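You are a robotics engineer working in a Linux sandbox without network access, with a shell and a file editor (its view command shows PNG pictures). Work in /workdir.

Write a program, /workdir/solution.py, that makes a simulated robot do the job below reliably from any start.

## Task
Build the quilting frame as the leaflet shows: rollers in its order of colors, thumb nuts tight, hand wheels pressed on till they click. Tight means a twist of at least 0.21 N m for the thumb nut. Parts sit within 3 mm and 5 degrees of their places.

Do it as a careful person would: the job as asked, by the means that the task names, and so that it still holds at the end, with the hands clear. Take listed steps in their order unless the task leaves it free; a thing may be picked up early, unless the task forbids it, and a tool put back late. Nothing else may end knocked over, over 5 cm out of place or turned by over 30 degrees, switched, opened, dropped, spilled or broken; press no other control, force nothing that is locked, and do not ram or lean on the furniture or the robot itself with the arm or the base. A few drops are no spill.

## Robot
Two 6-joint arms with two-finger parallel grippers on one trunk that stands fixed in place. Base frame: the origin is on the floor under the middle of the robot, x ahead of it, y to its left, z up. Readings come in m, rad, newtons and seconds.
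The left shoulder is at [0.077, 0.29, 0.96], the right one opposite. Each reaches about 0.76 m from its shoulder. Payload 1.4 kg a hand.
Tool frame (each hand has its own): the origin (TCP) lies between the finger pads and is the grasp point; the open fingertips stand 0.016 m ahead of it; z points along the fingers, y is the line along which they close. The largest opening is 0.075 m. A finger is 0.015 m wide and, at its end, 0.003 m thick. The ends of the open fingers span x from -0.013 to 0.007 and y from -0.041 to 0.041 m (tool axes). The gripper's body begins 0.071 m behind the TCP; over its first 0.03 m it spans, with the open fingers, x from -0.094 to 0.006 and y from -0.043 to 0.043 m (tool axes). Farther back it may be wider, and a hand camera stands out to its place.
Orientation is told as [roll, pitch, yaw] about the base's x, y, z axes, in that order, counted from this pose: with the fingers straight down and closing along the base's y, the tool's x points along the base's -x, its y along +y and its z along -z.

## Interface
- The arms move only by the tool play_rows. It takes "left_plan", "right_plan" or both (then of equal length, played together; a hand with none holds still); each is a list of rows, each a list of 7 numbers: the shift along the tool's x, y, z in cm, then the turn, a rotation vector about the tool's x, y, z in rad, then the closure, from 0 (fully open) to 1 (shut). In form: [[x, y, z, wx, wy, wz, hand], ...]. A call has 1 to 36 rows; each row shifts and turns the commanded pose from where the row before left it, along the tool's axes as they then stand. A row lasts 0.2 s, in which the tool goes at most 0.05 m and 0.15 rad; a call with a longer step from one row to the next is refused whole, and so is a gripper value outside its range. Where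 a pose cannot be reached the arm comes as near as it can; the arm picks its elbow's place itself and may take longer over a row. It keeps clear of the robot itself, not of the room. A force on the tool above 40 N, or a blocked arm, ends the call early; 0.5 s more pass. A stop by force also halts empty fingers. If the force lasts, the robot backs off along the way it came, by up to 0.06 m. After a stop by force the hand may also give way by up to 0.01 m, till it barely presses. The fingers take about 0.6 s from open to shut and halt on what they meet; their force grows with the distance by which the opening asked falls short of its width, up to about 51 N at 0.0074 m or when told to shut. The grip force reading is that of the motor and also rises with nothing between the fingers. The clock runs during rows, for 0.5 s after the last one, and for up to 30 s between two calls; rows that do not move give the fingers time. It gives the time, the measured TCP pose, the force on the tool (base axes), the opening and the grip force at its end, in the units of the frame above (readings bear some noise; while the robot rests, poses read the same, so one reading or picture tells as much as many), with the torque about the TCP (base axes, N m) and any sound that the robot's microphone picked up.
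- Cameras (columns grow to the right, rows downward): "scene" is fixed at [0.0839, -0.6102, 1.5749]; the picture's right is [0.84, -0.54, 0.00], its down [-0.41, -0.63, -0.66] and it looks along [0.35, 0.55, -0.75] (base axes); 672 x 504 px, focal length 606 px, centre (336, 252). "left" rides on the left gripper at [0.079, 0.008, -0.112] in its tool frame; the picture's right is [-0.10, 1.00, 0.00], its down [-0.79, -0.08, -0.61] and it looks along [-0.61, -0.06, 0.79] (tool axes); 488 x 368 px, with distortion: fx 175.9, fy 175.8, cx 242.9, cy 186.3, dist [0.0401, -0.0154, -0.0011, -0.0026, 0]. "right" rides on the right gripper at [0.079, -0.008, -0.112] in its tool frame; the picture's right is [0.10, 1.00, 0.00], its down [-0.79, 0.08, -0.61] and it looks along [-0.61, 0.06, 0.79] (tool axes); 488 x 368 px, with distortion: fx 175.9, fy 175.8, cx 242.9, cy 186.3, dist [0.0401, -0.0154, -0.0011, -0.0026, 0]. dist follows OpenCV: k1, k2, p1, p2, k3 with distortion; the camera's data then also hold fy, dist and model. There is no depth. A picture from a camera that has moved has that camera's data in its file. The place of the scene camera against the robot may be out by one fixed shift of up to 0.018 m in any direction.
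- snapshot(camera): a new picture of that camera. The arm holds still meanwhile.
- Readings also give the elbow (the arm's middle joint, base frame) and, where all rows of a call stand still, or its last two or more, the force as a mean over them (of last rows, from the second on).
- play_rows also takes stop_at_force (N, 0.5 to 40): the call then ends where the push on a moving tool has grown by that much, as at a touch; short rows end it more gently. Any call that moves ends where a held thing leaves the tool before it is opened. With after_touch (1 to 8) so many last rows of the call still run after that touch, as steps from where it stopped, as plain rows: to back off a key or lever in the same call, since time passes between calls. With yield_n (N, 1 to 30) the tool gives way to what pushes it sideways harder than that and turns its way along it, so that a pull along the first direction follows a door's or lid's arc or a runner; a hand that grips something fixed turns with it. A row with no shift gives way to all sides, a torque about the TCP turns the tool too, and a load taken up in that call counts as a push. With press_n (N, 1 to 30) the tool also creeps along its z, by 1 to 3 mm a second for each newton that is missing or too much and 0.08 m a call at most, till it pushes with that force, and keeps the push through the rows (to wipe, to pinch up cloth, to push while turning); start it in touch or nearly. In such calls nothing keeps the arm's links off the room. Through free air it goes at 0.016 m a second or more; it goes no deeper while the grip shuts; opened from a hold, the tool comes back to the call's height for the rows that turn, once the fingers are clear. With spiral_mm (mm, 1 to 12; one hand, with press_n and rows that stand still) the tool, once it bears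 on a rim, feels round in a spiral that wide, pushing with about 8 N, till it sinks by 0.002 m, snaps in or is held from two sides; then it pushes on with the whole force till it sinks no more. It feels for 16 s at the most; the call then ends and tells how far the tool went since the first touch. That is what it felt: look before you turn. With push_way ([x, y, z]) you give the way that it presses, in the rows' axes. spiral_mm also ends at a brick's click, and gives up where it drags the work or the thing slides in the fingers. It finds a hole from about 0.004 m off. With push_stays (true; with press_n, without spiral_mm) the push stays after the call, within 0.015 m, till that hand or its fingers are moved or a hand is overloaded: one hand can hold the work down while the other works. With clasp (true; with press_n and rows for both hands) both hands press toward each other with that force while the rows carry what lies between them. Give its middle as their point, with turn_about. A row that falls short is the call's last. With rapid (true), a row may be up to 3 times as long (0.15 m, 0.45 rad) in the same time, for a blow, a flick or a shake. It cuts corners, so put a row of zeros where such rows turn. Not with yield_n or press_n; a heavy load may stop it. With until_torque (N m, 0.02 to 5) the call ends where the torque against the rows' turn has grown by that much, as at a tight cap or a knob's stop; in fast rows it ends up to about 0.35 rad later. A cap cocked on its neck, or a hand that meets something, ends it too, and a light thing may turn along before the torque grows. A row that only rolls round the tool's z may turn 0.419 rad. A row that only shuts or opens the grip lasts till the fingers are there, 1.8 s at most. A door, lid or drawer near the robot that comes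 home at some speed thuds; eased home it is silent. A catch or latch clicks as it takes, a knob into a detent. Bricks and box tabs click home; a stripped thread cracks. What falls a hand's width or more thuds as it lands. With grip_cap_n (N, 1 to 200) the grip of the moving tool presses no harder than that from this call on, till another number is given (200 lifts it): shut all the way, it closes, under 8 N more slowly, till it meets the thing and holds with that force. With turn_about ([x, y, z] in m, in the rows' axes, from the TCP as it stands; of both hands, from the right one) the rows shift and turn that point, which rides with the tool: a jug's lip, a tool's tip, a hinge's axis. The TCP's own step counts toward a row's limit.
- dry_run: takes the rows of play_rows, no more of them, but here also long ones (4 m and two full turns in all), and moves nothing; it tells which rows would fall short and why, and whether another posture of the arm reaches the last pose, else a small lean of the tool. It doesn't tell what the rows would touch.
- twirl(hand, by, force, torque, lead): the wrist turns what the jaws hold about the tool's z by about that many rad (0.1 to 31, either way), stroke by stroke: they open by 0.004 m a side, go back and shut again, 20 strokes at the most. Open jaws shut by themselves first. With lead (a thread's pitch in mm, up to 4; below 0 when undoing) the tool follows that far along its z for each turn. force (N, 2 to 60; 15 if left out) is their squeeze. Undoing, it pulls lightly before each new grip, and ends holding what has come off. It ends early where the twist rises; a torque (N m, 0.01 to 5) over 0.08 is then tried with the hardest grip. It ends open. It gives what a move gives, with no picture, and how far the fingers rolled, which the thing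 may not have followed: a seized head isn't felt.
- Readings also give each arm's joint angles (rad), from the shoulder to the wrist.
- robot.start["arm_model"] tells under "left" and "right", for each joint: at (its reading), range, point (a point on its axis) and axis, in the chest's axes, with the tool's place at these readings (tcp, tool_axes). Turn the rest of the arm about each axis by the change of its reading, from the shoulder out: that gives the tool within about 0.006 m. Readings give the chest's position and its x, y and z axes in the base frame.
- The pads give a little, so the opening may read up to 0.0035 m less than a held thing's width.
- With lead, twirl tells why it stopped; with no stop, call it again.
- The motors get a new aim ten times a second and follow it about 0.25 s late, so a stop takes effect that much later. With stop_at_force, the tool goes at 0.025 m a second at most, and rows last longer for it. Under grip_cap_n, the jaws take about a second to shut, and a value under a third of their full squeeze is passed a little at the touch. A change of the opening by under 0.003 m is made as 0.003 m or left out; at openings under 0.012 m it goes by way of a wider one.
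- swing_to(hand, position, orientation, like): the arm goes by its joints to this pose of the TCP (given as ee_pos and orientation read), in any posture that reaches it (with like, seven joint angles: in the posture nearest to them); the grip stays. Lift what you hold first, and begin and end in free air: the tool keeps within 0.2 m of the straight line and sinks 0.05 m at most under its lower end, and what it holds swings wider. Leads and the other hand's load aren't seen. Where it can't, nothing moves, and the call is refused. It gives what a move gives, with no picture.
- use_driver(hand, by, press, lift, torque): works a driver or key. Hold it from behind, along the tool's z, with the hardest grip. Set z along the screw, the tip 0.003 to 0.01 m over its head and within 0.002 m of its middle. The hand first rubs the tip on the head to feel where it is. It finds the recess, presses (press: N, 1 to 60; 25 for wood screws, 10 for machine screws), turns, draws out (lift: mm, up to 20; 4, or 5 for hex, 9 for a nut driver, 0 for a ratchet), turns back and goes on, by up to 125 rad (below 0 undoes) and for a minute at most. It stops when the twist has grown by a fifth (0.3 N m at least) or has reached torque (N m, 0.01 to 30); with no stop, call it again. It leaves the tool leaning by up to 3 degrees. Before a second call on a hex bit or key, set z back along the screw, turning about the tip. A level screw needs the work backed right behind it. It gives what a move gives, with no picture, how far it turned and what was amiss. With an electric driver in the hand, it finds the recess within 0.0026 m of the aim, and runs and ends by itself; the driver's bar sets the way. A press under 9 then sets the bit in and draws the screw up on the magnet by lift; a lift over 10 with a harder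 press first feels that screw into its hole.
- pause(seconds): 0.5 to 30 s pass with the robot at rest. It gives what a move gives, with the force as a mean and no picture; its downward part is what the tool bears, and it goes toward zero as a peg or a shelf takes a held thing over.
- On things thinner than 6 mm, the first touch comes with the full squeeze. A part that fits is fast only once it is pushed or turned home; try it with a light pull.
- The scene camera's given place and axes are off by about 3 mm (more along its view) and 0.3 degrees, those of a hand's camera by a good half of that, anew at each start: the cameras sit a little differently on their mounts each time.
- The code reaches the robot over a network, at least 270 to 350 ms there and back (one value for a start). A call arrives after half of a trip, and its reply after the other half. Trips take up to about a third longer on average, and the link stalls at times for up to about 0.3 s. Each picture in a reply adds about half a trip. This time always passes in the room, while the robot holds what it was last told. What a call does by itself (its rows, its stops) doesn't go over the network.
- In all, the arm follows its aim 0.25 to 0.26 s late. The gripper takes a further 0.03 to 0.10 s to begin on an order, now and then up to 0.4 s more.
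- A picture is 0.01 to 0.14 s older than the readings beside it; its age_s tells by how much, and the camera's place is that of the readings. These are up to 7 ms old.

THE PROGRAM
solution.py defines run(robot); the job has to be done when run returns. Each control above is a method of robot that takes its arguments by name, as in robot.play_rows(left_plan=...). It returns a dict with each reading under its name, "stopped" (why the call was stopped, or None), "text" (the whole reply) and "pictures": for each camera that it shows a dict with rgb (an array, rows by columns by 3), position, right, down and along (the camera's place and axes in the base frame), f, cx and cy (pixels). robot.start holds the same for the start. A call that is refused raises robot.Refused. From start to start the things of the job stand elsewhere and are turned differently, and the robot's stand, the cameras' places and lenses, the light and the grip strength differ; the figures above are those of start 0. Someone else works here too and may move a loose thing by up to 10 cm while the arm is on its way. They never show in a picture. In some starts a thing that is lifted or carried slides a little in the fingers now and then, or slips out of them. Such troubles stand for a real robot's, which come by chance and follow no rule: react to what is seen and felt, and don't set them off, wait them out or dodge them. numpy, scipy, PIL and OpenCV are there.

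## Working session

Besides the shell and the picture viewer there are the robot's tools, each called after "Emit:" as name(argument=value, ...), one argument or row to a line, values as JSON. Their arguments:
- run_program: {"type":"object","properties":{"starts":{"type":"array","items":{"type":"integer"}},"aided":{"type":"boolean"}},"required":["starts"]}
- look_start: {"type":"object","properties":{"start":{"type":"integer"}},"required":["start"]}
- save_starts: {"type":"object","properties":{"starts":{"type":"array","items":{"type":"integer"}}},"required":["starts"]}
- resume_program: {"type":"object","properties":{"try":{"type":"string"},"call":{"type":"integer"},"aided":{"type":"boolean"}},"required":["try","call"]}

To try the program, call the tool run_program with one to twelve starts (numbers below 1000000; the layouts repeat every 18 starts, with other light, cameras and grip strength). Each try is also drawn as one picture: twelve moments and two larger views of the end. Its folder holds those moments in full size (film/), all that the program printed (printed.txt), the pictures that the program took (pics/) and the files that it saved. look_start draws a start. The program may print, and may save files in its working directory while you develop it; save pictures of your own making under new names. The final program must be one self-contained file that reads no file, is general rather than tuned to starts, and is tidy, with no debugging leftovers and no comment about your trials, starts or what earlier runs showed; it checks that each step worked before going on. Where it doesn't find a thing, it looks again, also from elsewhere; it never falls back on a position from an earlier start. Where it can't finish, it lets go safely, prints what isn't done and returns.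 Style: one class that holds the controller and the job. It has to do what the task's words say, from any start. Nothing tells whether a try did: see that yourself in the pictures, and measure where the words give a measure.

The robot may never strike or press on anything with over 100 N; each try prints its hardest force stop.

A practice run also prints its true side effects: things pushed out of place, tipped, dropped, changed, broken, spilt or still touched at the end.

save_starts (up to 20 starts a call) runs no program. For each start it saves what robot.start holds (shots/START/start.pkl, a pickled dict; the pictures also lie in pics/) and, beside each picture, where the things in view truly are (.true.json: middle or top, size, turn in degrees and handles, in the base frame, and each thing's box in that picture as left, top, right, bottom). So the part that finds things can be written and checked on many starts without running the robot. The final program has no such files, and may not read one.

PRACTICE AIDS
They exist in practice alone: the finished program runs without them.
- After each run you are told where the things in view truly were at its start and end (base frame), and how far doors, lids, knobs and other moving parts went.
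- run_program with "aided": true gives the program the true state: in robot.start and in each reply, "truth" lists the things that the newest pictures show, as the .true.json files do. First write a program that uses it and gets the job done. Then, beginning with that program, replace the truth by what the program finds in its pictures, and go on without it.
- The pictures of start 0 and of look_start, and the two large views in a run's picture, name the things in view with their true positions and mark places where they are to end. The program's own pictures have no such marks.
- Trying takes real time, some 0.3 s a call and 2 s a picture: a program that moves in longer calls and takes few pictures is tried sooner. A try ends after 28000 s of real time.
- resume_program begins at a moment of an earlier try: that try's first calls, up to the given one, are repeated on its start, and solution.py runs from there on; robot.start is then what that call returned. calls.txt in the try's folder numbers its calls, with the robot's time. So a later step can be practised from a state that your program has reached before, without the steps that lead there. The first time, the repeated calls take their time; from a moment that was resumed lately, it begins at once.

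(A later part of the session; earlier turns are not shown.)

Emit:
run_program(
  starts=[138,139,140,141,142,143,144,145,146,147,148,149],
  aided=true,
)

```text
start 138: the program ran to its end; ended at 2961 s after 1241 calls; force stops 0; side effects: none; picture: runs/037_start138/film.png
truly, at the start (base frame, m): frame base middle [0.56, 0.002, 0.792], turned -89.0 degrees; side cheek middle [0.501, -0.181, 0.767], turned -82.0 degrees; cap rail middle [0.569, -0.305, 0.747], turned -88.0 degrees; side cheek middle [0.533, -0.244, 0.767], turned -94.0 degrees; cap rail middle [0.606, -0.349, 0.747], turned -91.0 degrees; orange roller middle [0.55, 0.175, 0.76], turned -93.0 degrees; white roller middle [0.555, 0.279, 0.76], turned -93.0 degrees; blue roller middle [0.552, 0.227, 0.76], turned -93.0 degrees; washer middle [0.439, 0.413, 0.756], turned 25.0 degrees; washer middle [0.488, 0.436, 0.756], turned 25.0 degrees; washer middle [0.537, 0.458, 0.756], turned 25.0 degrees; washer middle [0.586, 0.481, 0.756], turned 25.0 degrees; hand wheel middle [0.467, 0.347, 0.749], turned -1.0 degrees; hand wheel middle [0.55, 0.346, 0.749], turned -21.0 degrees; hand wheel middle [0.657, 0.352, 0.749], turned 8.0 degrees; thumb nut middle [0.448, -0.363, 0.748], turned -36.0 degrees
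truly, at the end (base frame, m): frame base middle [0.563, 0.004, 0.792], turned -90.0 degrees; side cheek middle [0.564, -0.096, 0.785], turned -91.0 degrees; cap rail middle [0.564, 0.103, 0.82], turned -90.0 degrees; side cheek middle [0.564, 0.103, 0.785], turned -90.0 degrees; cap rail middle [0.562, -0.097, 0.82], turned -90.0 degrees; orange roller middle [0.506, -0.003, 0.806], turned 0.0 degrees; white roller middle [0.564, -0.003, 0.806], turned 180.0 degrees; blue roller middle [0.622, -0.003, 0.806], turned 0.0 degrees; washer middle [0.469, -0.095, 0.828], turned -8.0 degrees; washer middle [0.471, 0.104, 0.828], turned -31.0 degrees; hand wheel middle [0.506, -0.116, 0.806], turned 180.0 degrees; hand wheel middle [0.621, -0.117, 0.806], turned 180.0 degrees; hand wheel middle [0.564, -0.117, 0.806], turned 179.0 degrees; thumb nut middle [0.47, 0.104, 0.837], turned -33.0 degrees; thumb nut middle [0.656, 0.104, 0.837], turned 8.0 degrees; thumb nut middle [0.656, -0.096, 0.837], turned 24.0 degrees
The blue catches on its way in.
Mishap: the wheel is no longer in its place.
The wheel catches on its way in.
The quilting frame is built.

start 139: the program ran to its end; ended at 3282 s after 1353 calls; force stops 0; side effects: none; picture: runs/037_start139/film.png
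truly, at the start (base frame, m): frame base middle [0.534, -0.014, 0.792], turned -95.0 degrees; side cheek middle [0.545, -0.179, 0.767], turned -89.0 degrees; cap rail middle [0.58, -0.316, 0.747], turned -91.0 degrees; side cheek middle [0.504, -0.24, 0.767], turned -87.0 degrees; cap rail middle [0.519, -0.367, 0.747], turned -92.0 degrees; orange roller middle [0.558, 0.177, 0.76], turned -93.0 degrees; white roller middle [0.564, 0.28, 0.76], turned -93.0 degrees; blue roller middle [0.561, 0.229, 0.76], turned -93.0 degrees; washer middle [0.446, 0.46, 0.756], turned -15.0 degrees; washer middle [0.499, 0.446, 0.756], turned -15.0 degrees; washer middle [0.551, 0.432, 0.756], turned -15.0 degrees; washer middle [0.603, 0.419, 0.756], turned -15.0 degrees; hand wheel middle [0.447, 0.352, 0.749], turned -23.0 degrees; hand wheel middle [0.564, 0.35, 0.749], turned 5.0 degrees; hand wheel middle [0.674, 0.352, 0.749], turned 15.0 degrees; thumb nut middle [0.422, -0.42, 0.748], turned -18.0 degrees
truly, at the end (base frame, m): frame base middle [0.538, -0.012, 0.792], turned -94.0 degrees; side cheek middle [0.532, -0.111, 0.785], turned -94.0 degrees; cap rail middle [0.545, 0.087, 0.82], turned -95.0 degrees; side cheek middle [0.546, 0.089, 0.785], turned -94.0 degrees; cap rail middle [0.531, -0.112, 0.82], turned -94.0 degrees; orange roller middle [0.481, -0.014, 0.806], turned -4.0 degrees; white roller middle [0.538, -0.018, 0.806], turned 176.0 degrees; blue roller middle [0.596, -0.023, 0.806], turned -4.0 degrees; washer middle [0.453, 0.094, 0.828], turned -15.0 degrees; washer middle [0.639, 0.08, 0.828], turned -38.0 degrees; hand wheel middle [0.472, -0.127, 0.806], turned -4.0 degrees; hand wheel middle [0.587, -0.136, 0.806], turned -4.0 degrees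; hand wheel middle [0.53, -0.132, 0.806], turned -4.0 degrees; thumb nut middle [0.623, -0.119, 0.837], turned -6.0 degrees; thumb nut middle [0.438, -0.105, 0.837], turned 42.0 degrees; thumb nut middle [0.639, 0.08, 0.837], turned 55.0 degrees
Mishap: an arm did not get through: stopped in row 5 (right hand): the held thing left the tool; the commanded pose is now the measured one.
Mishap: the rail is no longer in its place.
The washer catches on its way in.
The washer catches on its way in.
The washer catches on its way in.
The nut catches on its way in.
The nut catches on its way in.
The wheel catches on its way in.
The wheel catches on its way in.
The quilting frame is built.

start 140: the program ran to its end; ended at 3023 s after 1244 calls; force stops 0; side effects: none; picture: runs/037_start140/film.png
truly, at the start (base frame, m): frame base middle [0.56, -0.015, 0.792], turned -90.0 degrees; side cheek middle [0.539, -0.2, 0.767], turned -85.0 degrees; cap rail middle [0.515, -0.29, 0.747], turned -89.0 degrees; side cheek middle [0.56, -0.246, 0.767], turned -90.0 degrees; cap rail middle [0.581, -0.333, 0.747], turned -89.0 degrees; orange roller middle [0.552, 0.169, 0.76], turned -86.0 degrees; white roller middle [0.545, 0.273, 0.76], turned -86.0 degrees; blue roller middle [0.548, 0.221, 0.76], turned -86.0 degrees; washer middle [0.48, 0.458, 0.756], turned -13.0 degrees; washer middle [0.532, 0.446, 0.756], turned -13.0 degrees; washer middle [0.585, 0.433, 0.756], turned -13.0 degrees; washer middle [0.637, 0.421, 0.756], turned -13.0 degrees; hand wheel middle [0.446, 0.348, 0.749], turned 7.0 degrees; hand wheel middle [0.498, 0.352, 0.749], turned -6.0 degrees; hand wheel middle [0.62, 0.352, 0.749], turned 25.0 degrees; thumb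 nut middle [0.421, -0.397, 0.748], turned -10.0 degrees
truly, at the end (base frame, m): frame base middle [0.564, -0.015, 0.792], turned -90.0 degrees; side cheek middle [0.564, 0.086, 0.785], turned 90.0 degrees; cap rail middle [0.563, 0.085, 0.82], turned -89.0 degrees; side cheek middle [0.563, -0.114, 0.785], turned -90.0 degrees; cap rail middle [0.565, -0.114, 0.82], turned -90.0 degrees; orange roller middle [0.506, -0.022, 0.806], turned 0.0 degrees; white roller middle [0.564, -0.021, 0.806], turned -1.0 degrees; blue roller middle [0.622, -0.02, 0.806], turned 0.0 degrees; washer middle [0.47, -0.115, 0.828], turned -85.0 degrees; washer middle [0.471, 0.084, 0.828], turned -41.0 degrees; hand wheel middle [0.505, -0.135, 0.806], turned 180.0 degrees; hand wheel middle [0.563, -0.135, 0.806], turned 179.0 degrees; hand wheel middle [0.621, -0.134, 0.806], turned 0.0 degrees; thumb nut middle [0.471, -0.115, 0.837], turned 28.0 degrees; thumb nut middle [0.657, -0.115, 0.837], turned -15.0 degrees; thumb nut middle [0.657, 0.085, 0.837], turned 40.0 degrees
The nut catches on its way in.
The nut catches on its way in.
The nut catches on its way in.
The wheel catches on its way in.
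The quilting frame is built.

start 141: the program ran to its end; ended at 517 s after 200 calls; force stops 0; side effects: none; picture: runs/037_start141/film.png
truly, at the start (base frame, m): frame base middle [0.559, -0.008, 0.792], turned -88.0 degrees; side cheek middle [0.546, -0.185, 0.767], turned -97.0 degrees; cap rail middle [0.536, -0.314, 0.747], turned -86.0 degrees; side cheek middle [0.527, -0.262, 0.767], turned -89.0 degrees; cap rail middle [0.56, -0.358, 0.747], turned -90.0 degrees; orange roller middle [0.563, 0.167, 0.76], turned -90.0 degrees; white roller middle [0.563, 0.271, 0.76], turned -90.0 degrees; blue roller middle [0.563, 0.219, 0.76], turned -90.0 degrees; washer middle [0.479, 0.406, 0.756], turned 37.0 degrees; washer middle [0.522, 0.439, 0.756], turned 37.0 degrees; washer middle [0.565, 0.472, 0.756], turned 37.0 degrees; washer middle [0.608, 0.505, 0.756], turned 37.0 degrees; hand wheel middle [0.428, 0.328, 0.749], turned -10.0 degrees; hand wheel middle [0.546, 0.336, 0.749], turned -1.0 degrees; hand wheel middle [0.657, 0.337, 0.749], turned 22.0 degrees; thumb nut middle [0.456, -0.43, 0.748], turned -1.0 degrees
truly, at the end (base frame, m): frame base middle [0.517, -0.029, 0.792], turned -106.0 degrees; side cheek middle [0.488, -0.124, 0.785], turned -107.0 degrees; cap rail middle [0.536, -0.314, 0.747], turned -86.0 degrees; side cheek middle [0.544, 0.068, 0.785], turned -106.0 degrees; cap rail middle [0.56, -0.358, 0.747], turned -90.0 degrees; orange roller middle [0.458, -0.018, 0.806], turned -16.0 degrees; white roller middle [0.514, -0.034, 0.806], turned -16.0 degrees; blue roller middle [0.564, 0.217, 0.76], turned -90.0 degrees; washer middle [0.479, 0.406, 0.756], turned 37.0 degrees;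 washer middle [0.522, 0.439, 0.756], turned 37.0 degrees; washer middle [0.565, 0.472, 0.756], turned 37.0 degrees; washer middle [0.608, 0.505, 0.756], turned 37.0 degrees; hand wheel middle [0.428, 0.328, 0.749], turned -10.0 degrees; hand wheel middle [0.546, 0.336, 0.749], turned -1.0 degrees; hand wheel middle [0.657, 0.337, 0.749], turned 22.0 degrees; thumb nut middle [0.456, -0.43, 0.748], turned -1.0 degrees
Mishap: the left hand did not get through: left hand out of reach, approached as far as the arm can.
Mishap: the blue lies where no hand can take it.
Mishap: the blue lies where no hand can take it.
Mishap: the blue lies where no hand can take it.
Mishap: the blue lies where no hand can take it.
Mishap: the blue lies where no hand can take it.
Mishap: the blue lies where no hand can take it.
Mishap: the blue lies where no hand can take it.
Giving up: the blue lies where no hand can take it.
Not done: blue, rail, rail, washer, washer, washer, washer, nut, nut, nut, nut, wheel, wheel, wheel.

start 142: the program ran to its end; ended at 3366 s after 1452 calls; force stops 0; side effects: none; picture: runs/037_start142/film.png
truly, at the start (base frame, m): frame base middle [0.556, -0.01, 0.792], turned -91.0 degrees; side cheek middle [0.543, -0.182, 0.767], turned -88.0 degrees; cap rail middle [0.555, -0.309, 0.747], turned -92.0 degrees; side cheek middle [0.566, -0.244, 0.767], turned -81.0 degrees; cap rail middle [0.55, -0.359, 0.747], turned -88.0 degrees; orange roller middle [0.572, 0.174, 0.76], turned -92.0 degrees; white roller middle [0.576, 0.278, 0.76], turned -92.0 degrees; blue roller middle [0.574, 0.226, 0.76], turned -92.0 degrees; washer middle [0.445, 0.455, 0.756], turned -12.0 degrees; washer middle [0.497, 0.444, 0.756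], turned -12.0 degrees; washer middle [0.55, 0.432, 0.756], turned -12.0 degrees; washer middle [0.603, 0.421, 0.756], turned -12.0 degrees; hand wheel middle [0.416, 0.324, 0.749], turned -2.0 degrees; hand wheel middle [0.556, 0.35, 0.749], turned -28.0 degrees; hand wheel middle [0.65, 0.357, 0.749], turned -32.0 degrees; thumb nut middle [0.44, -0.421, 0.748], turned -17.0 degrees
truly, at the end (base frame, m): frame base middle [0.557, -0.009, 0.792], turned -91.0 degrees; side cheek middle [0.554, -0.108, 0.785], turned -91.0 degrees; cap rail middle [0.558, 0.09, 0.82], turned -91.0 degrees; side cheek middle [0.56, 0.091, 0.785], turned -92.0 degrees; cap rail middle [0.554, -0.108, 0.82], turned -91.0 degrees; orange roller middle [0.499, -0.014, 0.806], turned -2.0 degrees; white roller middle [0.556, -0.015, 0.806], turned 178.0 degrees; blue roller middle [0.614, -0.017, 0.806], turned -2.0 degrees; washer middle [0.462, -0.107, 0.828], turned -152.0 degrees; washer middle [0.467, 0.093, 0.828], turned 14.0 degrees; washer middle [0.652, 0.088, 0.828], turned -40.0 degrees; washer middle [0.647, -0.111, 0.828], turned -43.0 degrees; hand wheel middle [0.496, -0.128, 0.806], turned 178.0 degrees; hand wheel middle [0.61, -0.131, 0.806], turned 178.0 degrees; hand wheel middle [0.553, -0.129, 0.806], turned 178.0 degrees; thumb nut middle [0.462, -0.107, 0.837], turned 27.0 degrees
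The washer catches on its way in.
The washer catches on its way in.
The washer catches on its way in.
The washer catches on its way in.
The washer catches on its way in.
The washer catches on its way in.
The washer catches on its way in.
The washer catches on its way in.
The washer catches on its way in.
The washer catches on its way in.
The washer catches on its way in.
The washer catches on its way in.
Mishap: the washer does not go in.
Mishap: the wheel is no longer in its place.
The wheel catches on its way in.
The quilting frame is built.

start 143: the program ran to its end; ended at 470 s after 198 calls; force stops 0; side effects: none; picture: runs/037_start143/film.png
truly, at the start (base frame, m): frame base middle [0.551, -0.014, 0.792], turned -94.0 degrees; side cheek middle [0.529, -0.198, 0.767], turned -95.0 degrees; cap rail middle [0.539, -0.298, 0.747], turned -93.0 degrees; side cheek middle [0.56, -0.252, 0.767], turned -89.0 degrees; cap rail middle [0.527, -0.372, 0.747], turned -91.0 degrees; orange roller middle [0.575, 0.17, 0.76], turned -88.0 degrees; white roller middle [0.572, 0.274, 0.76], turned -88.0 degrees; blue roller middle [0.573, 0.222, 0.76], turned -88.0 degrees; washer middle [0.41, 0.436, 0.756], turned -1.0 degrees; washer middle [0.464, 0.435, 0.756], turned -1.0 degrees; washer middle [0.518, 0.434, 0.756], turned -1.0 degrees; washer middle [0.572, 0.433, 0.756], turned -1.0 degrees; hand wheel middle [0.411, 0.314, 0.749], turned 24.0 degrees; hand wheel middle [0.525, 0.337, 0.749], turned -15.0 degrees; hand wheel middle [0.646, 0.374, 0.749], turned -14.0 degrees; thumb nut middle [0.47, -0.425, 0.748], turned 5.0 degrees
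truly, at the end (base frame, m): frame base middle [0.525, -0.036, 0.792], turned -107.0 degrees; side cheek middle [0.555, 0.06, 0.785], turned -107.0 degrees; cap rail middle [0.539, -0.298, 0.747], turned -93.0 degrees; side cheek middle [0.496, -0.131, 0.785], turned -108.0 degrees; cap rail middle [0.527, -0.372, 0.747], turned -91.0 degrees; orange roller middle [0.468, -0.024, 0.806], turned -17.0 degrees; white roller middle [0.523, -0.043, 0.806], turned -17.0 degrees; blue roller middle [0.573, 0.222, 0.76], turned -88.0 degrees; washer middle [0.41, 0.436, 0.756], turned -1.0 degrees; washer middle [0.464, 0.435, 0.756], turned -1.0 degrees; washer middle [0.518, 0.434, 0.756], turned -1.0 degrees; washer middle [0.572, 0.433, 0.756], turned -1.0 degrees; hand wheel middle [0.411, 0.314, 0.749], turned 24.0 degrees; hand wheel middle [0.525, 0.337, 0.749], turned -15.0 degrees; hand wheel middle [0.646, 0.374, 0.749], turned -14.0 degrees; thumb nut middle [0.47, -0.425, 0.748], turned 5.0 degrees
The cheek catches on its way in.
The cheek catches on its way in.
Mishap: the blue lies where no hand can take it.
Mishap: the blue lies where no hand can take it.
Mishap: the blue lies where no hand can take it.
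Mishap: the blue lies where no hand can take it.
Mishap: the blue lies where no hand can take it.
Mishap: the blue lies where no hand can take it.
Mishap: the blue lies where no hand can take it.
Giving up: the blue lies where no hand can take it.
Not done: blue, rail, rail, washer, washer, washer, washer, nut, nut, nut, nut, wheel, wheel, wheel.

start 144: the program ran to its end; ended at 2953 s after 1223 calls; force stops 0; side effects: none; picture: runs/037_start144/film.png
truly, at the start (base frame, m): frame base middle [0.548, -0.017, 0.792], turned -86.0 degrees; side cheek middle [0.537, -0.19, 0.767], turned -87.0 degrees; cap rail middle [0.533, -0.309, 0.747], turned -87.0 degrees; side cheek middle [0.545, -0.259, 0.767], turned -86.0 degrees; cap rail middle [0.507, -0.365, 0.747], turned -95.0 degrees; orange roller middle [0.551, 0.154, 0.76], turned -89.0 degrees; white roller middle [0.551, 0.258, 0.76], turned -89.0 degrees; blue roller middle [0.551, 0.206, 0.76], turned -89.0 degrees; washer middle [0.492, 0.433, 0.756], turned -6.0 degrees; washer middle [0.546, 0.427, 0.756], turned -6.0 degrees; washer middle [0.6, 0.421, 0.756], turned -6.0 degrees; washer middle [0.653, 0.415, 0.756], turned -6.0 degrees; hand wheel middle [0.418, 0.333, 0.749], turned 0.0 degrees; hand wheel middle [0.572, 0.337, 0.749], turned 7.0 degrees; hand wheel middle [0.691, 0.352, 0.749], turned 23.0 degrees; thumb nut middle [0.481, -0.429, 0.748], turned -30.0 degrees
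truly, at the end (base frame, m): frame base middle [0.551, -0.016, 0.792], turned -86.0 degrees; side cheek middle [0.545, 0.085, 0.785], turned -86.0 degrees; cap rail middle [0.556, -0.117, 0.82], turned -86.0 degrees; side cheek middle [0.558, -0.116, 0.785], turned -87.0 degrees; cap rail middle [0.543, 0.083, 0.82], turned -86.0 degrees; orange roller middle [0.494, -0.026, 0.806], turned 3.0 degrees; white roller middle [0.552, -0.023, 0.806], turned 4.0 degrees; blue roller middle [0.61, -0.019, 0.806], turned 3.0 degrees; washer middle [0.452, 0.077, 0.828], turned -24.0 degrees; washer middle [0.649, -0.11, 0.828], turned -62.0 degrees; washer middle [0.637, 0.089, 0.828], turned -38.0 degrees; hand wheel middle [0.559, -0.136, 0.806], turned -177.0 degrees; hand wheel middle [0.617, -0.133, 0.806], turned -177.0 degrees; hand wheel middle [0.501, -0.14, 0.806], turned 3.0 degrees; thumb nut middle [0.65, -0.11, 0.837], turned 4.0 degrees; thumb nut middle [0.464, -0.122, 0.837], turned 51.0 degrees
The orange catches on its way in.
The quilting frame is built.

start 145: the program ran to its end; ended at 3065 s after 1263 calls; force stops 0; side effects: none; picture: runs/037_start145/film.png
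truly, at the start (base frame, m): frame base middle [0.542, -0.01, 0.792], turned -93.0 degrees; side cheek middle [0.496, -0.189, 0.767], turned -89.0 degrees; cap rail middle [0.538, -0.312, 0.747], turned -87.0 degrees; side cheek middle [0.56, -0.253, 0.767], turned -86.0 degrees; cap rail middle [0.593, -0.366, 0.747], turned -86.0 degrees; orange roller middle [0.563, 0.167, 0.76], turned -90.0 degrees; white roller middle [0.563, 0.271, 0.76], turned -90.0 degrees; blue roller middle [0.563, 0.219, 0.76], turned -90.0 degrees; washer middle [0.431, 0.463, 0.756], turned -6.0 degrees; washer middle [0.484, 0.457, 0.756], turned -6.0 degrees; washer middle [0.538, 0.451, 0.756], turned -6.0 degrees; washer middle [0.592, 0.445, 0.756], turned -6.0 degrees; hand wheel middle [0.467, 0.345, 0.749], turned -3.0 degrees; hand wheel middle [0.552, 0.38, 0.749], turned 14.0 degrees; hand wheel middle [0.705, 0.339, 0.749], turned 6.0 degrees; thumb nut middle [0.428, -0.396, 0.748], turned -2.0 degrees
truly, at the end (base frame, m): frame base middle [0.545, -0.01, 0.792], turned -93.0 degrees; side cheek middle [0.549, 0.09, 0.785], turned -93.0 degrees; cap rail middle [0.549, 0.089, 0.82], turned -93.0 degrees; side cheek middle [0.538, -0.109, 0.785], turned -93.0 degrees; cap rail middle [0.538, -0.111, 0.82], turned -93.0 degrees; orange roller middle [0.486, -0.014, 0.806], turned -3.0 degrees; white roller middle [0.543, -0.017, 0.806], turned 177.0 degrees; blue roller middle [0.602, -0.02, 0.806], turned -3.0 degrees; washer middle [0.457, 0.094, 0.828], turned 2.0 degrees; washer middle [0.632, -0.115, 0.828], turned -59.0 degrees; washer middle [0.643, 0.084, 0.828], turned -47.0 degrees; hand wheel middle [0.48, -0.128, 0.806], turned -3.0 degrees; hand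 wheel middle [0.596, -0.133, 0.806], turned -3.0 degrees; hand wheel middle [0.537, -0.13, 0.806], turned -3.0 degrees; thumb nut middle [0.632, -0.115, 0.837], turned 21.0 degrees; thumb nut middle [0.643, 0.084, 0.837], turned 27.0 degrees
The washer catches on its way in.
The nut catches on its way in.
Mishap: the wheel is no longer in its place.
The wheel catches on its way in.
The quilting frame is built.

start 146: the program ran to its end; ended at 3532 s after 1460 calls; force stops 0; side effects: none; picture: runs/037_start146/film.png
truly, at the start (base frame, m): frame base middle [0.559, -0.009, 0.792], turned -92.0 degrees; side cheek middle [0.54, -0.191, 0.767], turned -85.0 degrees; cap rail middle [0.597, -0.315, 0.747], turned -90.0 degrees; side cheek middle [0.56, -0.246, 0.767], turned -90.0 degrees; cap rail middle [0.543, -0.366, 0.747], turned -88.0 degrees; orange roller middle [0.563, 0.167, 0.76], turned -90.0 degrees; white roller middle [0.563, 0.271, 0.76], turned -90.0 degrees; blue roller middle [0.563, 0.219, 0.76], turned -90.0 degrees; washer middle [0.442, 0.421, 0.756], turned -8.0 degrees; washer middle [0.496, 0.413, 0.756], turned -8.0 degrees; washer middle [0.549, 0.406, 0.756], turned -8.0 degrees; washer middle [0.603, 0.398, 0.756], turned -8.0 degrees; hand wheel middle [0.422, 0.341, 0.749], turned 3.0 degrees; hand wheel middle [0.546, 0.338, 0.749], turned -5.0 degrees; hand wheel middle [0.737, 0.354, 0.749], turned -27.0 degrees; thumb nut middle [0.448, -0.42, 0.748], turned 3.0 degrees
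truly, at the end (base frame, m): frame base middle [0.566, -0.002, 0.792], turned -90.0 degrees; side cheek middle [0.566, 0.099, 0.785], turned -90.0 degrees; cap rail middle [0.565, -0.101, 0.82], turned -90.0 degrees; side cheek middle [0.567, -0.101, 0.785], turned -90.0 degrees; cap rail middle [0.565, 0.098, 0.82], turned -90.0 degrees; orange roller middle [0.508, -0.008, 0.806], turned 0.0 degrees; white roller middle [0.566, -0.008, 0.806], turned 180.0 degrees; blue roller middle [0.625, -0.007, 0.806], turned 0.0 degrees; washer middle [0.428, -0.118, 0.741], turned -100.0 degrees; washer middle [0.624, -0.08, 0.759], turned -10.0 degrees; washer middle [0.474, 0.098, 0.828], turned -37.0 degrees; hand wheel middle [0.566, -0.121, 0.806], turned 0.0 degrees; hand wheel middle [0.625, -0.121, 0.806], turned -180.0 degrees; hand wheel middle [0.508, -0.122, 0.806], turned 180.0 degrees; thumb nut middle [0.473, -0.102, 0.835], turned 58.0 degrees; thumb nut middle [0.659, -0.102, 0.835], turned 19.0 degrees
Mishap: an arm did not get through: stopped in row 6 (right hand): the held thing left the tool; the commanded pose is now the measured one.
Mishap: the nut is no longer in its place.
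The nut catches on its way in.
The wheel catches on its way in.
The wheel catches on its way in.
The wheel catches on its way in.
The wheel catches on its way in.
The wheel catches on its way in.
Mishap: the wheel does not go in.
The quilting frame is built.

start 147: the program ran to its end; ended at 2938 s after 1205 calls; force stops 0; side effects: none; picture: runs/037_start147/film.png
truly, at the start (base frame, m): frame base middle [0.549, 0.003, 0.792], turned -91.0 degrees; side cheek middle [0.494, -0.178, 0.767], turned -97.0 degrees; cap rail middle [0.554, -0.317, 0.747], turned -89.0 degrees; side cheek middle [0.513, -0.233, 0.767], turned -94.0 degrees; cap rail middle [0.571, -0.368, 0.747], turned -86.0 degrees; orange roller middle [0.587, 0.177, 0.76], turned -92.0 degrees; white roller middle [0.591, 0.281, 0.76], turned -92.0 degrees; blue roller middle [0.589, 0.229, 0.76], turned -92.0 degrees; washer middle [0.444, 0.427, 0.756], turned 11.0 degrees; washer middle [0.497, 0.437, 0.756], turned 11.0 degrees; washer middle [0.55, 0.448, 0.756], turned 11.0 degrees; washer middle [0.603, 0.459, 0.756], turned 11.0 degrees; hand wheel middle [0.425, 0.254, 0.749], turned 28.0 degrees; hand wheel middle [0.493, 0.347, 0.749], turned 21.0 degrees; hand wheel middle [0.665, 0.365, 0.749], turned 20.0 degrees; thumb nut middle [0.399, -0.421, 0.748], turned 13.0 degrees
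truly, at the end (base frame, m): frame base middle [0.552, 0.0, 0.792], turned -92.0 degrees; side cheek middle [0.547, -0.099, 0.785], turned -92.0 degrees; cap rail middle [0.554, 0.099, 0.82], turned -92.0 degrees; side cheek middle [0.556, 0.101, 0.785], turned -92.0 degrees; cap rail middle [0.547, -0.1, 0.82], turned -92.0 degrees; orange roller middle [0.493, -0.005, 0.806], turned -3.0 degrees; white roller middle [0.552, -0.007, 0.806], turned 178.0 degrees; blue roller middle [0.609, -0.009, 0.806], turned -2.0 degrees; washer middle [0.641, -0.103, 0.828], turned -44.0 degrees; washer middle [0.462, 0.103, 0.828], turned -31.0 degrees; washer middle [0.648, 0.096, 0.828], turned -20.0 degrees; hand wheel middle [0.605, -0.122, 0.806], turned -2.0 degrees; hand wheel middle [0.547, -0.12, 0.806], turned -2.0 degrees; hand wheel middle [0.488, -0.118, 0.806], turned 177.0 degrees; thumb nut middle [0.455, -0.097, 0.837], turned 59.0 degrees; thumb nut middle [0.641, -0.103, 0.837], turned 6.0 degrees
Mishap: the nut is no longer in its place.
Mishap: the fingers do not get down beside the nut.
The quilting frame is built.

start 148: the program ran to its end; ended at 3114 s after 1299 calls; force stops 0; side effects: none; picture: runs/037_start148/film.png
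truly, at the start (base frame, m): frame base middle [0.537, -0.014, 0.792], turned -97.0 degrees; side cheek middle [0.56, -0.19, 0.767], turned -90.0 degrees; cap rail middle [0.514, -0.3, 0.747], turned -99.0 degrees; side cheek middle [0.519, -0.236, 0.767], turned -90.0 degrees; cap rail middle [0.547, -0.361, 0.747], turned -86.0 degrees; orange roller middle [0.563, 0.167, 0.76], turned -90.0 degrees; white roller middle [0.563, 0.271, 0.76], turned -90.0 degrees; blue roller middle [0.563, 0.219, 0.76], turned -90.0 degrees; washer middle [0.485, 0.463, 0.756], turned -15.0 degrees; washer middle [0.537, 0.448, 0.756], turned -15.0 degrees; washer middle [0.589, 0.434, 0.756], turned -15.0 degrees; washer middle [0.641, 0.42, 0.756], turned -15.0 degrees; hand wheel middle [0.418, 0.356, 0.749], turned 4.0 degrees; hand wheel middle [0.524, 0.345, 0.749], turned 2.0 degrees; hand wheel middle [0.654, 0.346, 0.749], turned -7.0 degrees; thumb nut middle [0.441, -0.421, 0.748], turned 8.0 degrees
truly, at the end (base frame, m): frame base middle [0.539, -0.017, 0.792], turned -98.0 degrees; side cheek middle [0.553, 0.083, 0.785], turned -98.0 degrees; cap rail middle [0.552, 0.081, 0.82], turned -98.0 degrees; side cheek middle [0.525, -0.115, 0.785], turned -98.0 degrees; cap rail middle [0.524, -0.116, 0.82], turned -98.0 degrees; orange roller middle [0.481, -0.015, 0.806], turned -8.0 degrees; white roller middle [0.538, -0.023, 0.806], turned 172.0 degrees; blue roller middle [0.596, -0.032, 0.806], turned -8.0 degrees; washer middle [0.433, -0.103, 0.828], turned -156.0 degrees; washer middle [0.461, 0.095, 0.828], turned -49.0 degrees; hand wheel middle [0.464, -0.128, 0.806], turned 172.0 degrees; hand wheel middle [0.58, -0.144, 0.806], turned -8.0 degrees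; hand wheel middle [0.521, -0.136, 0.806], turned 171.0 degrees; thumb nut middle [0.617, -0.129, 0.837], turned 30.0 degrees; thumb nut middle [0.645, 0.069, 0.837], turned 25.0 degrees; thumb nut middle [0.433, -0.103, 0.837], turned 30.0 degrees
The cheek catches on its way in.
The washer catches on its way in.
The quilting frame is built.

start 149: the program ran to its end; ended at 3039 s after 1256 calls; force stops 0; side effects: none; picture: runs/037_start149/film.png
truly, at the start (base frame, m): frame base middle [0.555, -0.01, 0.792], turned -89.0 degrees; side cheek middle [0.505, -0.174, 0.767], turned -91.0 degrees; cap rail middle [0.485, -0.292, 0.747], turned -82.0 degrees; side cheek middle [0.557, -0.227, 0.767], turned -97.0 degrees; cap rail middle [0.589, -0.362, 0.747], turned -97.0 degrees; orange roller middle [0.523, 0.174, 0.76], turned -87.0 degrees; white roller middle [0.518, 0.278, 0.76], turned -87.0 degrees; blue roller middle [0.52, 0.226, 0.76], turned -87.0 degrees; washer middle [0.513, 0.403, 0.756], turned 7.0 degrees; washer middle [0.567, 0.409, 0.756], turned 7.0 degrees; washer middle [0.621, 0.416, 0.756], turned 7.0 degrees; washer middle [0.674, 0.422, 0.756], turned 7.0 degrees; hand wheel middle [0.451, 0.374, 0.749], turned 12.0 degrees; hand wheel middle [0.532, 0.343, 0.749], turned -10.0 degrees; hand wheel middle [0.706, 0.32, 0.749], turned 15.0 degrees; thumb nut middle [0.409, -0.393, 0.748], turned -7.0 degrees
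truly, at the end (base frame, m): frame base middle [0.558, -0.012, 0.792], turned -90.0 degrees; side cheek middle [0.557, -0.112, 0.785], turned -90.0 degrees; cap rail middle [0.557, -0.113, 0.82], turned -90.0 degrees; side cheek middle [0.557, 0.087, 0.785], turned -90.0 degrees; cap rail middle [0.556, 0.087, 0.82], turned -90.0 degrees; orange roller middle [0.5, -0.02, 0.806], turned 0.0 degrees; white roller middle [0.558, -0.019, 0.806], turned -180.0 degrees; blue roller middle [0.615, -0.019, 0.806], turned 0.0 degrees; washer middle [0.651, -0.112, 0.828], turned -20.0 degrees; washer middle [0.466, -0.113, 0.828], turned -3.0 degrees; washer middle [0.464, 0.086, 0.828], turned -24.0 degrees; hand wheel middle [0.558, -0.133, 0.806], turned 180.0 degrees; hand wheel middle [0.615, -0.133, 0.806], turned 180.0 degrees; hand wheel middle [0.5, -0.133, 0.806], turned -180.0 degrees; thumb nut middle [0.651, -0.112, 0.837], turned 20.0 degrees; thumb nut middle [0.65, 0.088, 0.837], turned 23.0 degrees
The nut catches on its way in.
Mishap: the wheel is no longer in its place.
The quilting frame is built.
```

```bash
cd /workdir; grep -n "SLIDE\|TAKE\|PRINT\|SEATED\|PUT\|CHECKPOINT\|DRAG" runs/037_start141/log.txt | cut -c1-200 | head -50; grep -n "SLIDE\|TAKE\|PRINT\|SEATED\|PUT\|CHECKPOINT\|DRAG" runs/037_start143/log.txt | cut -c1-200 | head -40
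```

```text
36:[16 t=37 w=199] CHECKPOINT survey
37:[16 t=37 w=199] PUT cheek [0.    0.1   0.018]
38:[16 t=37 w=200] TAKE cheek [ 0.525 -0.255  0.74 ] right merit 0.78 [-3.064  0.    38.571] w 20 tilt 50
77:[52 t=147 w=328] SEATED cheek out 0.9 match 0.85 shown 95 paint 0.91
79:[52 t=147 w=328] CHECKPOINT k1
80:[52 t=147 w=328] PUT cheek [ 0.    -0.1    0.018]
81:[52 t=147 w=328] TAKE cheek [ 0.545 -0.178  0.74 ] right merit 0.79 [-1.69   0.    39.625] w 20 tilt 25
117:[84 t=212 w=438] SEATED cheek out 0.5 match 0.53 shown 152 paint 0.50
119:[84 t=212 w=438] CHECKPOINT k2
120:[84 t=212 w=452] SLIDE (array([ 0.512, -0.02 ]), -18) [0.16]
136:[106 t=271 w=527] PUT orange [-0.058  0.     0.067]
137:[106 t=271 w=530] TAKE orange [0.568 0.175 0.76 ] left merit 0.24 [-2.588  0.     9.659] w 25 tilt 18
154:PRINT Mishap: the left hand did not get through: left hand out of reach, approached as far as the arm can.
174:[136 t=344 w=629] PUT orange [-0.058  0.     0.067]
175:[136 t=344 w=636] TAKE orange [0.571 0.176 0.76 ] left merit 0.21 [-21.736   0.      9.848] w 25 tilt 22
209:[166 t=408 w=727] SEATED orange out 1.0 match 0.89 shown 88 paint 0.96
211:[166 t=408 w=727] CHECKPOINT k3
212:[166 t=408 w=727] PUT white [0.    0.    0.067]
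213:[166 t=408 w=731] TAKE white [0.569 0.279 0.76 ] left merit 0.30 [-2.588  0.     9.659] w 25 tilt 18
250:[199 t=480 w=839] SEATED white out 0.7 match 0.82 shown 87 paint 1.00
252:[199 t=480 w=839] CHECKPOINT k4
253:[199 t=480 w=839] PUT blue [0.058 0.    0.067]
254:[199 t=480 w=852] DRAG blue [0.569 0.226 0.76 ]
255:[199 t=480 w=852] CHECKPOINT drag199
257:[199 t=480 w=853] DRAGGED False [0.569 0.226 0.76 ]
259:PRINT Mishap: the blue lies where no hand can take it.
260:[199 t=480 w=853] PUT blue [0.058 0.    0.067]
261:[199 t=480 w=860] DRAG blue [0.569 0.226 0.76 ]
262:[199 t=480 w=860] CHECKPOINT drag199
264:[199 t=480 w=861] DRAGGED False [0.569 0.226 0.76 ]
266:PRINT Mishap: the blue lies where no hand can take it.
267:[199 t=480 w=861] PUT blue [0.058 0.    0.067]
268:[199 t=480 w=865] DRAG blue [0.569 0.226 0.76 ]
269:[199 t=480 w=865] CHECKPOINT drag199
271:[199 t=480 w=865] DRAGGED False [0.569 0.226 0.76 ]
273:PRINT Mishap: the blue lies where no hand can take it.
274:[199 t=480 w=865] PUT blue [0.058 0.    0.067]
275:[199 t=480 w=869] DRAG blue [0.569 0.226 0.76 ]
276:[199 t=480 w=869] CHECKPOINT drag199
278:[199 t=480 w=870] DRAGGED False [0.569 0.226 0.76 ]
280:PRINT Mishap: the blue lies where no hand can take it.
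281:[199 t=480 w=870] PUT blue [0.058 0.    0.067]
282:[199 t=480 w=874] DRAG blue [0.569 0.226 0.76 ]
283:[199 t=480 w=874] CHECKPOINT drag199
285:[199 t=480 w=874] DRAGGED False [0.569 0.226 0.76 ]
287:PRINT Mishap: the blue lies where no hand can take it.
288:[199 t=480 w=874] PUT blue [0.058 0.    0.067]
289:[199 t=480 w=878] DRAG blue [0.569 0.226 0.76 ]
290:[199 t=480 w=878] CHECKPOINT drag199
292:[199 t=480 w=879] DRAGGED False [0.569 0.226 0.76 ]
36:[16 t=37 w=209] CHECKPOINT survey
37:[16 t=37 w=209] PUT cheek [0.    0.1   0.018]
38:[16 t=37 w=209] TAKE cheek [ 0.536 -0.195  0.74 ] right merit 0.78 [-3.277  0.    38.294] w 20 tilt 55
65:PRINT The cheek catches on its way in.
83:PRINT The cheek catches on its way in.
114:[77 t=183 w=428] SEATED cheek out 0.3 match 0.86 shown 85 paint 0.99
116:[77 t=183 w=428] CHECKPOINT k1
117:[77 t=183 w=428] PUT cheek [ 0.    -0.1    0.018]
118:[77 t=183 w=429] TAKE cheek [ 0.567 -0.249  0.74 ] right merit 0.79 [-1.368  0.    39.759] w 20 tilt 20
154:[109 t=249 w=517] SEATED cheek out 0.7 match 0.62 shown 165 paint 0.75
156:[109 t=249 w=517] CHECKPOINT k2
157:[109 t=249 w=527] SLIDE (array([ 0.527, -0.032]), -18) [0.18]
173:[131 t=303 w=596] PUT orange [-0.058  0.     0.067]
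174:[131 t=303 w=597] TAKE orange [0.588 0.178 0.76 ] left merit 0.48 [-2.588  0.     9.659] w 25 tilt 18
211:[165 t=371 w=686] SEATED orange out 0.4 match 0.93 shown 91 paint 0.95
213:[165 t=371 w=686] CHECKPOINT k3
214:[165 t=371 w=686] PUT white [0.    0.    0.067]
215:[165 t=371 w=687] TAKE white [0.585 0.278 0.76 ] left merit 0.67 [-2.588  0.     9.659] w 25 tilt 18
251:[197 t=435 w=776] SEATED white out 0.8 match 0.73 shown 100 paint 1.00
253:[197 t=435 w=776] CHECKPOINT k4
254:[197 t=435 w=776] PUT blue [0.058 0.    0.067]
255:[197 t=435 w=780] DRAG blue [0.586 0.226 0.76 ]
256:[197 t=435 w=780] CHECKPOINT drag197
258:[197 t=435 w=780] DRAGGED False [0.586 0.226 0.76 ]
260:PRINT Mishap: the blue lies where no hand can take it.
261:[197 t=435 w=780] PUT blue [0.058 0.    0.067]
262:[197 t=435 w=783] DRAG blue [0.586 0.226 0.76 ]
263:[197 t=435 w=783] CHECKPOINT drag197
265:[197 t=435 w=783] DRAGGED False [0.586 0.226 0.76 ]
267:PRINT Mishap: the blue lies where no hand can take it.
268:[197 t=435 w=783] PUT blue [0.058 0.    0.067]
269:[197 t=435 w=787] DRAG blue [0.586 0.226 0.76 ]
270:[197 t=435 w=787] CHECKPOINT drag197
272:[197 t=435 w=787] DRAGGED False [0.586 0.226 0.76 ]
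274:PRINT Mishap: the blue lies where no hand can take it.
275:[197 t=435 w=787] PUT blue [0.058 0.    0.067]
276:[197 t=435 w=790] DRAG blue [0.586 0.226 0.76 ]
277:[197 t=435 w=790] CHECKPOINT drag197
279:[197 t=435 w=791] DRAGGED False [0.586 0.226 0.76 ]
281:PRINT Mishap: the blue lies where no hand can take it.
```

```bash
cd /workdir && grep -n "SEATED washer\|PUT washer\|TAKE washer\|truth washer" runs/037_start146/log.txt | cut -c1-250; grep -h "SEATED washer" runs/037_start1*/log.txt runs/035*/log.txt | cut -d' ' -f4- | sort -k8 -n | head -40
```

```text
397:[342 t=755 w=1194] PUT washer [0.093 0.1   0.087]
398:[342 t=755 w=1196] TAKE washer [0.499 0.411 0.755] left merit 1.00 [-5.915  0.    11.049] w 22 tilt 40
406:[353 t=781 w=1220]   truth washer belief-true [ 4.4 -2.   0.4] yaw 10.2 [0.495, 0.414, 0.823] -9.0 0 [0.822, 0.824]
423:[366 t=806 w=1275]   truth washer belief-true [ 2.7 -5.1  1. ] yaw -21.4 [0.614, 0.051, 0.837] -41.0 2 [0.835, 0.838]
426:[369 t=810 w=1280] SEATED washer out 0.6 match 0.51 shown 18 paint 0.84
427:[369 t=810 w=1280]   truth washer belief-true [ 1.6 -4.5 -0. ] yaw -21.1 [0.614, 0.051, 0.828] -41.0 0 [0.827, 0.829]
429:[369 t=810 w=1280] PUT washer [ 0.093 -0.1    0.087]
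430:[369 t=810 w=1282] TAKE washer [0.553 0.403 0.755] left merit 1.00 [-8.011  0.     9.609] w 22 tilt 55
438:[379 t=832 w=1302]   truth washer belief-true [ 4.2 -2.6  1.5] yaw 10.0 [0.55, 0.406, 0.825] -14.0 0 [0.823, 0.826]
458:[395 t=861 w=1356]   truth washer belief-true [-0.9 -4.   1.5] yaw -30.9 [0.577, -0.145, 0.834] -53.0 1 [0.832, 0.835]
461:[398 t=866 w=1362] SEATED washer out 0.9 match 0.54 shown 26 paint 0.76
462:[398 t=866 w=1362]   truth washer belief-true [ 0.  -3.7 -0.1] yaw -31.1 [0.577, -0.146, 0.828] -53.0 0 [0.827, 0.829]
464:[398 t=866 w=1362] PUT washer [-0.093  0.1    0.087]
465:[398 t=866 w=1363] TAKE washer [0.607 0.396 0.755] left merit 1.00 [-3.711  0.    11.958] w 22 tilt 25
473:[408 t=888 w=1385]   truth washer belief-true [ 4.7 -3.3  0.3] yaw 10.0 [0.602, 0.398, 0.821] -10.0 0 [0.82, 0.822]
493:[424 t=915 w=1444]   truth washer belief-true [ 2.9 -3.7 -0.1] yaw -31.3 [0.431, 0.086, 0.836] -52.0 1 [0.835, 0.837]
496:[427 t=920 w=1452] SEATED washer out 0.7 match 0.70 shown 19 paint 0.97
497:[427 t=920 w=1452]   truth washer belief-true [ 2.3 -3.2  0.1] yaw -31.1 [0.431, 0.086, 0.828] -52.0 0 [0.827, 0.829]
499:[427 t=920 w=1452] PUT washer [-0.093 -0.1    0.087]
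500:[427 t=920 w=1453] TAKE washer [0.446 0.419 0.755] left merit 0.77 [-2.969  0.    12.157] w 22 tilt 20
508:[437 t=941 w=1474]   truth washer belief-true [ 5.4 -1.9  0. ] yaw 19.9 [0.441, 0.42, 0.823] -5.0 0 [0.822, 0.824]
528:[453 t=971 w=1541]   truth washer belief-true [ 2.4 -4.2  0.1] yaw -20.8 [0.393, -0.11, 0.834] -45.0 1 [0.833, 0.835]
531:[456 t=976 w=1550] SEATED washer out 0.6 match 0.62 shown 18 paint 0.96
532:[456 t=976 w=1550]   truth washer belief-true [ 0.6 -2.5  0. ] yaw -21.2 [0.394, -0.111, 0.828] -45.0 0 [0.827, 0.829]
SEATED washer out 0.3 match 0.30 shown 14 paint 0.66
SEATED washer out -0.0 match 0.71 shown 16 paint 0.95
SEATED washer out 0.0 match 0.73 shown 16 paint 0.97
SEATED washer out 0.2 match 0.61 shown 16 paint 0.97
SEATED washer out 0.8 match 0.56 shown 16 paint 0.88
SEATED washer out 0.1 match 0.62 shown 17 paint 0.89
SEATED washer out 0.1 match 0.69 shown 17 paint 0.95
SEATED washer out 0.2 match 0.64 shown 17 paint 0.87
SEATED washer out 0.3 match 0.60 shown 17 paint 0.86
SEATED washer out 0.4 match 0.52 shown 17 paint 0.86
SEATED washer out 0.7 match 0.81 shown 17 paint 0.93
SEATED washer out 0.8 match 0.47 shown 17 paint 0.89
SEATED washer out 0.8 match 0.63 shown 17 paint 0.94
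SEATED washer out 0.1 match 0.68 shown 18 paint 0.97
SEATED washer out 0.1 match 0.78 shown 18 paint 0.93
SEATED washer out 0.3 match 0.55 shown 18 paint 0.87
SEATED washer out 0.4 match 0.57 shown 18 paint 0.97
SEATED washer out 0.4 match 0.72 shown 18 paint 0.91
SEATED washer out 0.4 match 0.85 shown 18 paint 0.91
SEATED washer out 0.4 match 0.87 shown 18 paint 0.92
SEATED washer out 0.6 match 0.46 shown 18 paint 0.87
SEATED washer out 0.6 match 0.51 shown 18 paint 0.84
SEATED washer out 0.6 match 0.58 shown 18 paint 0.85
SEATED washer out 0.6 match 0.62 shown 18 paint 0.96
SEATED washer out 0.6 match 0.77 shown 18 paint 0.95
SEATED washer out 0.7 match 0.79 shown 18 paint 0.86
SEATED washer out 0.9 match 0.63 shown 18 paint 0.83
SEATED washer out 0.9 match 0.85 shown 18 paint 0.92
SEATED washer out -0.1 match 0.83 shown 19 paint 0.93
SEATED washer out 0.3 match 0.61 shown 19 paint 0.93
SEATED washer out 0.3 match 0.62 shown 19 paint 0.88
SEATED washer out 0.3 match 0.70 shown 19 paint 0.97
SEATED washer out 0.4 match 0.84 shown 19 paint 0.94
SEATED washer out 0.6 match 0.85 shown 19 paint 0.92
SEATED washer out 0.7 match 0.70 shown 19 paint 0.97
SEATED washer out 0.7 match 0.83 shown 19 paint 0.93
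SEATED washer out 1.0 match 0.68 shown 19 paint 0.91
SEATED washer out 1.0 match 0.81 shown 19 paint 0.89
SEATED washer out 0.4 match 0.67 shown 20 paint 0.92
SEATED washer out 0.5 match 0.85 shown 20 paint 0.92
```

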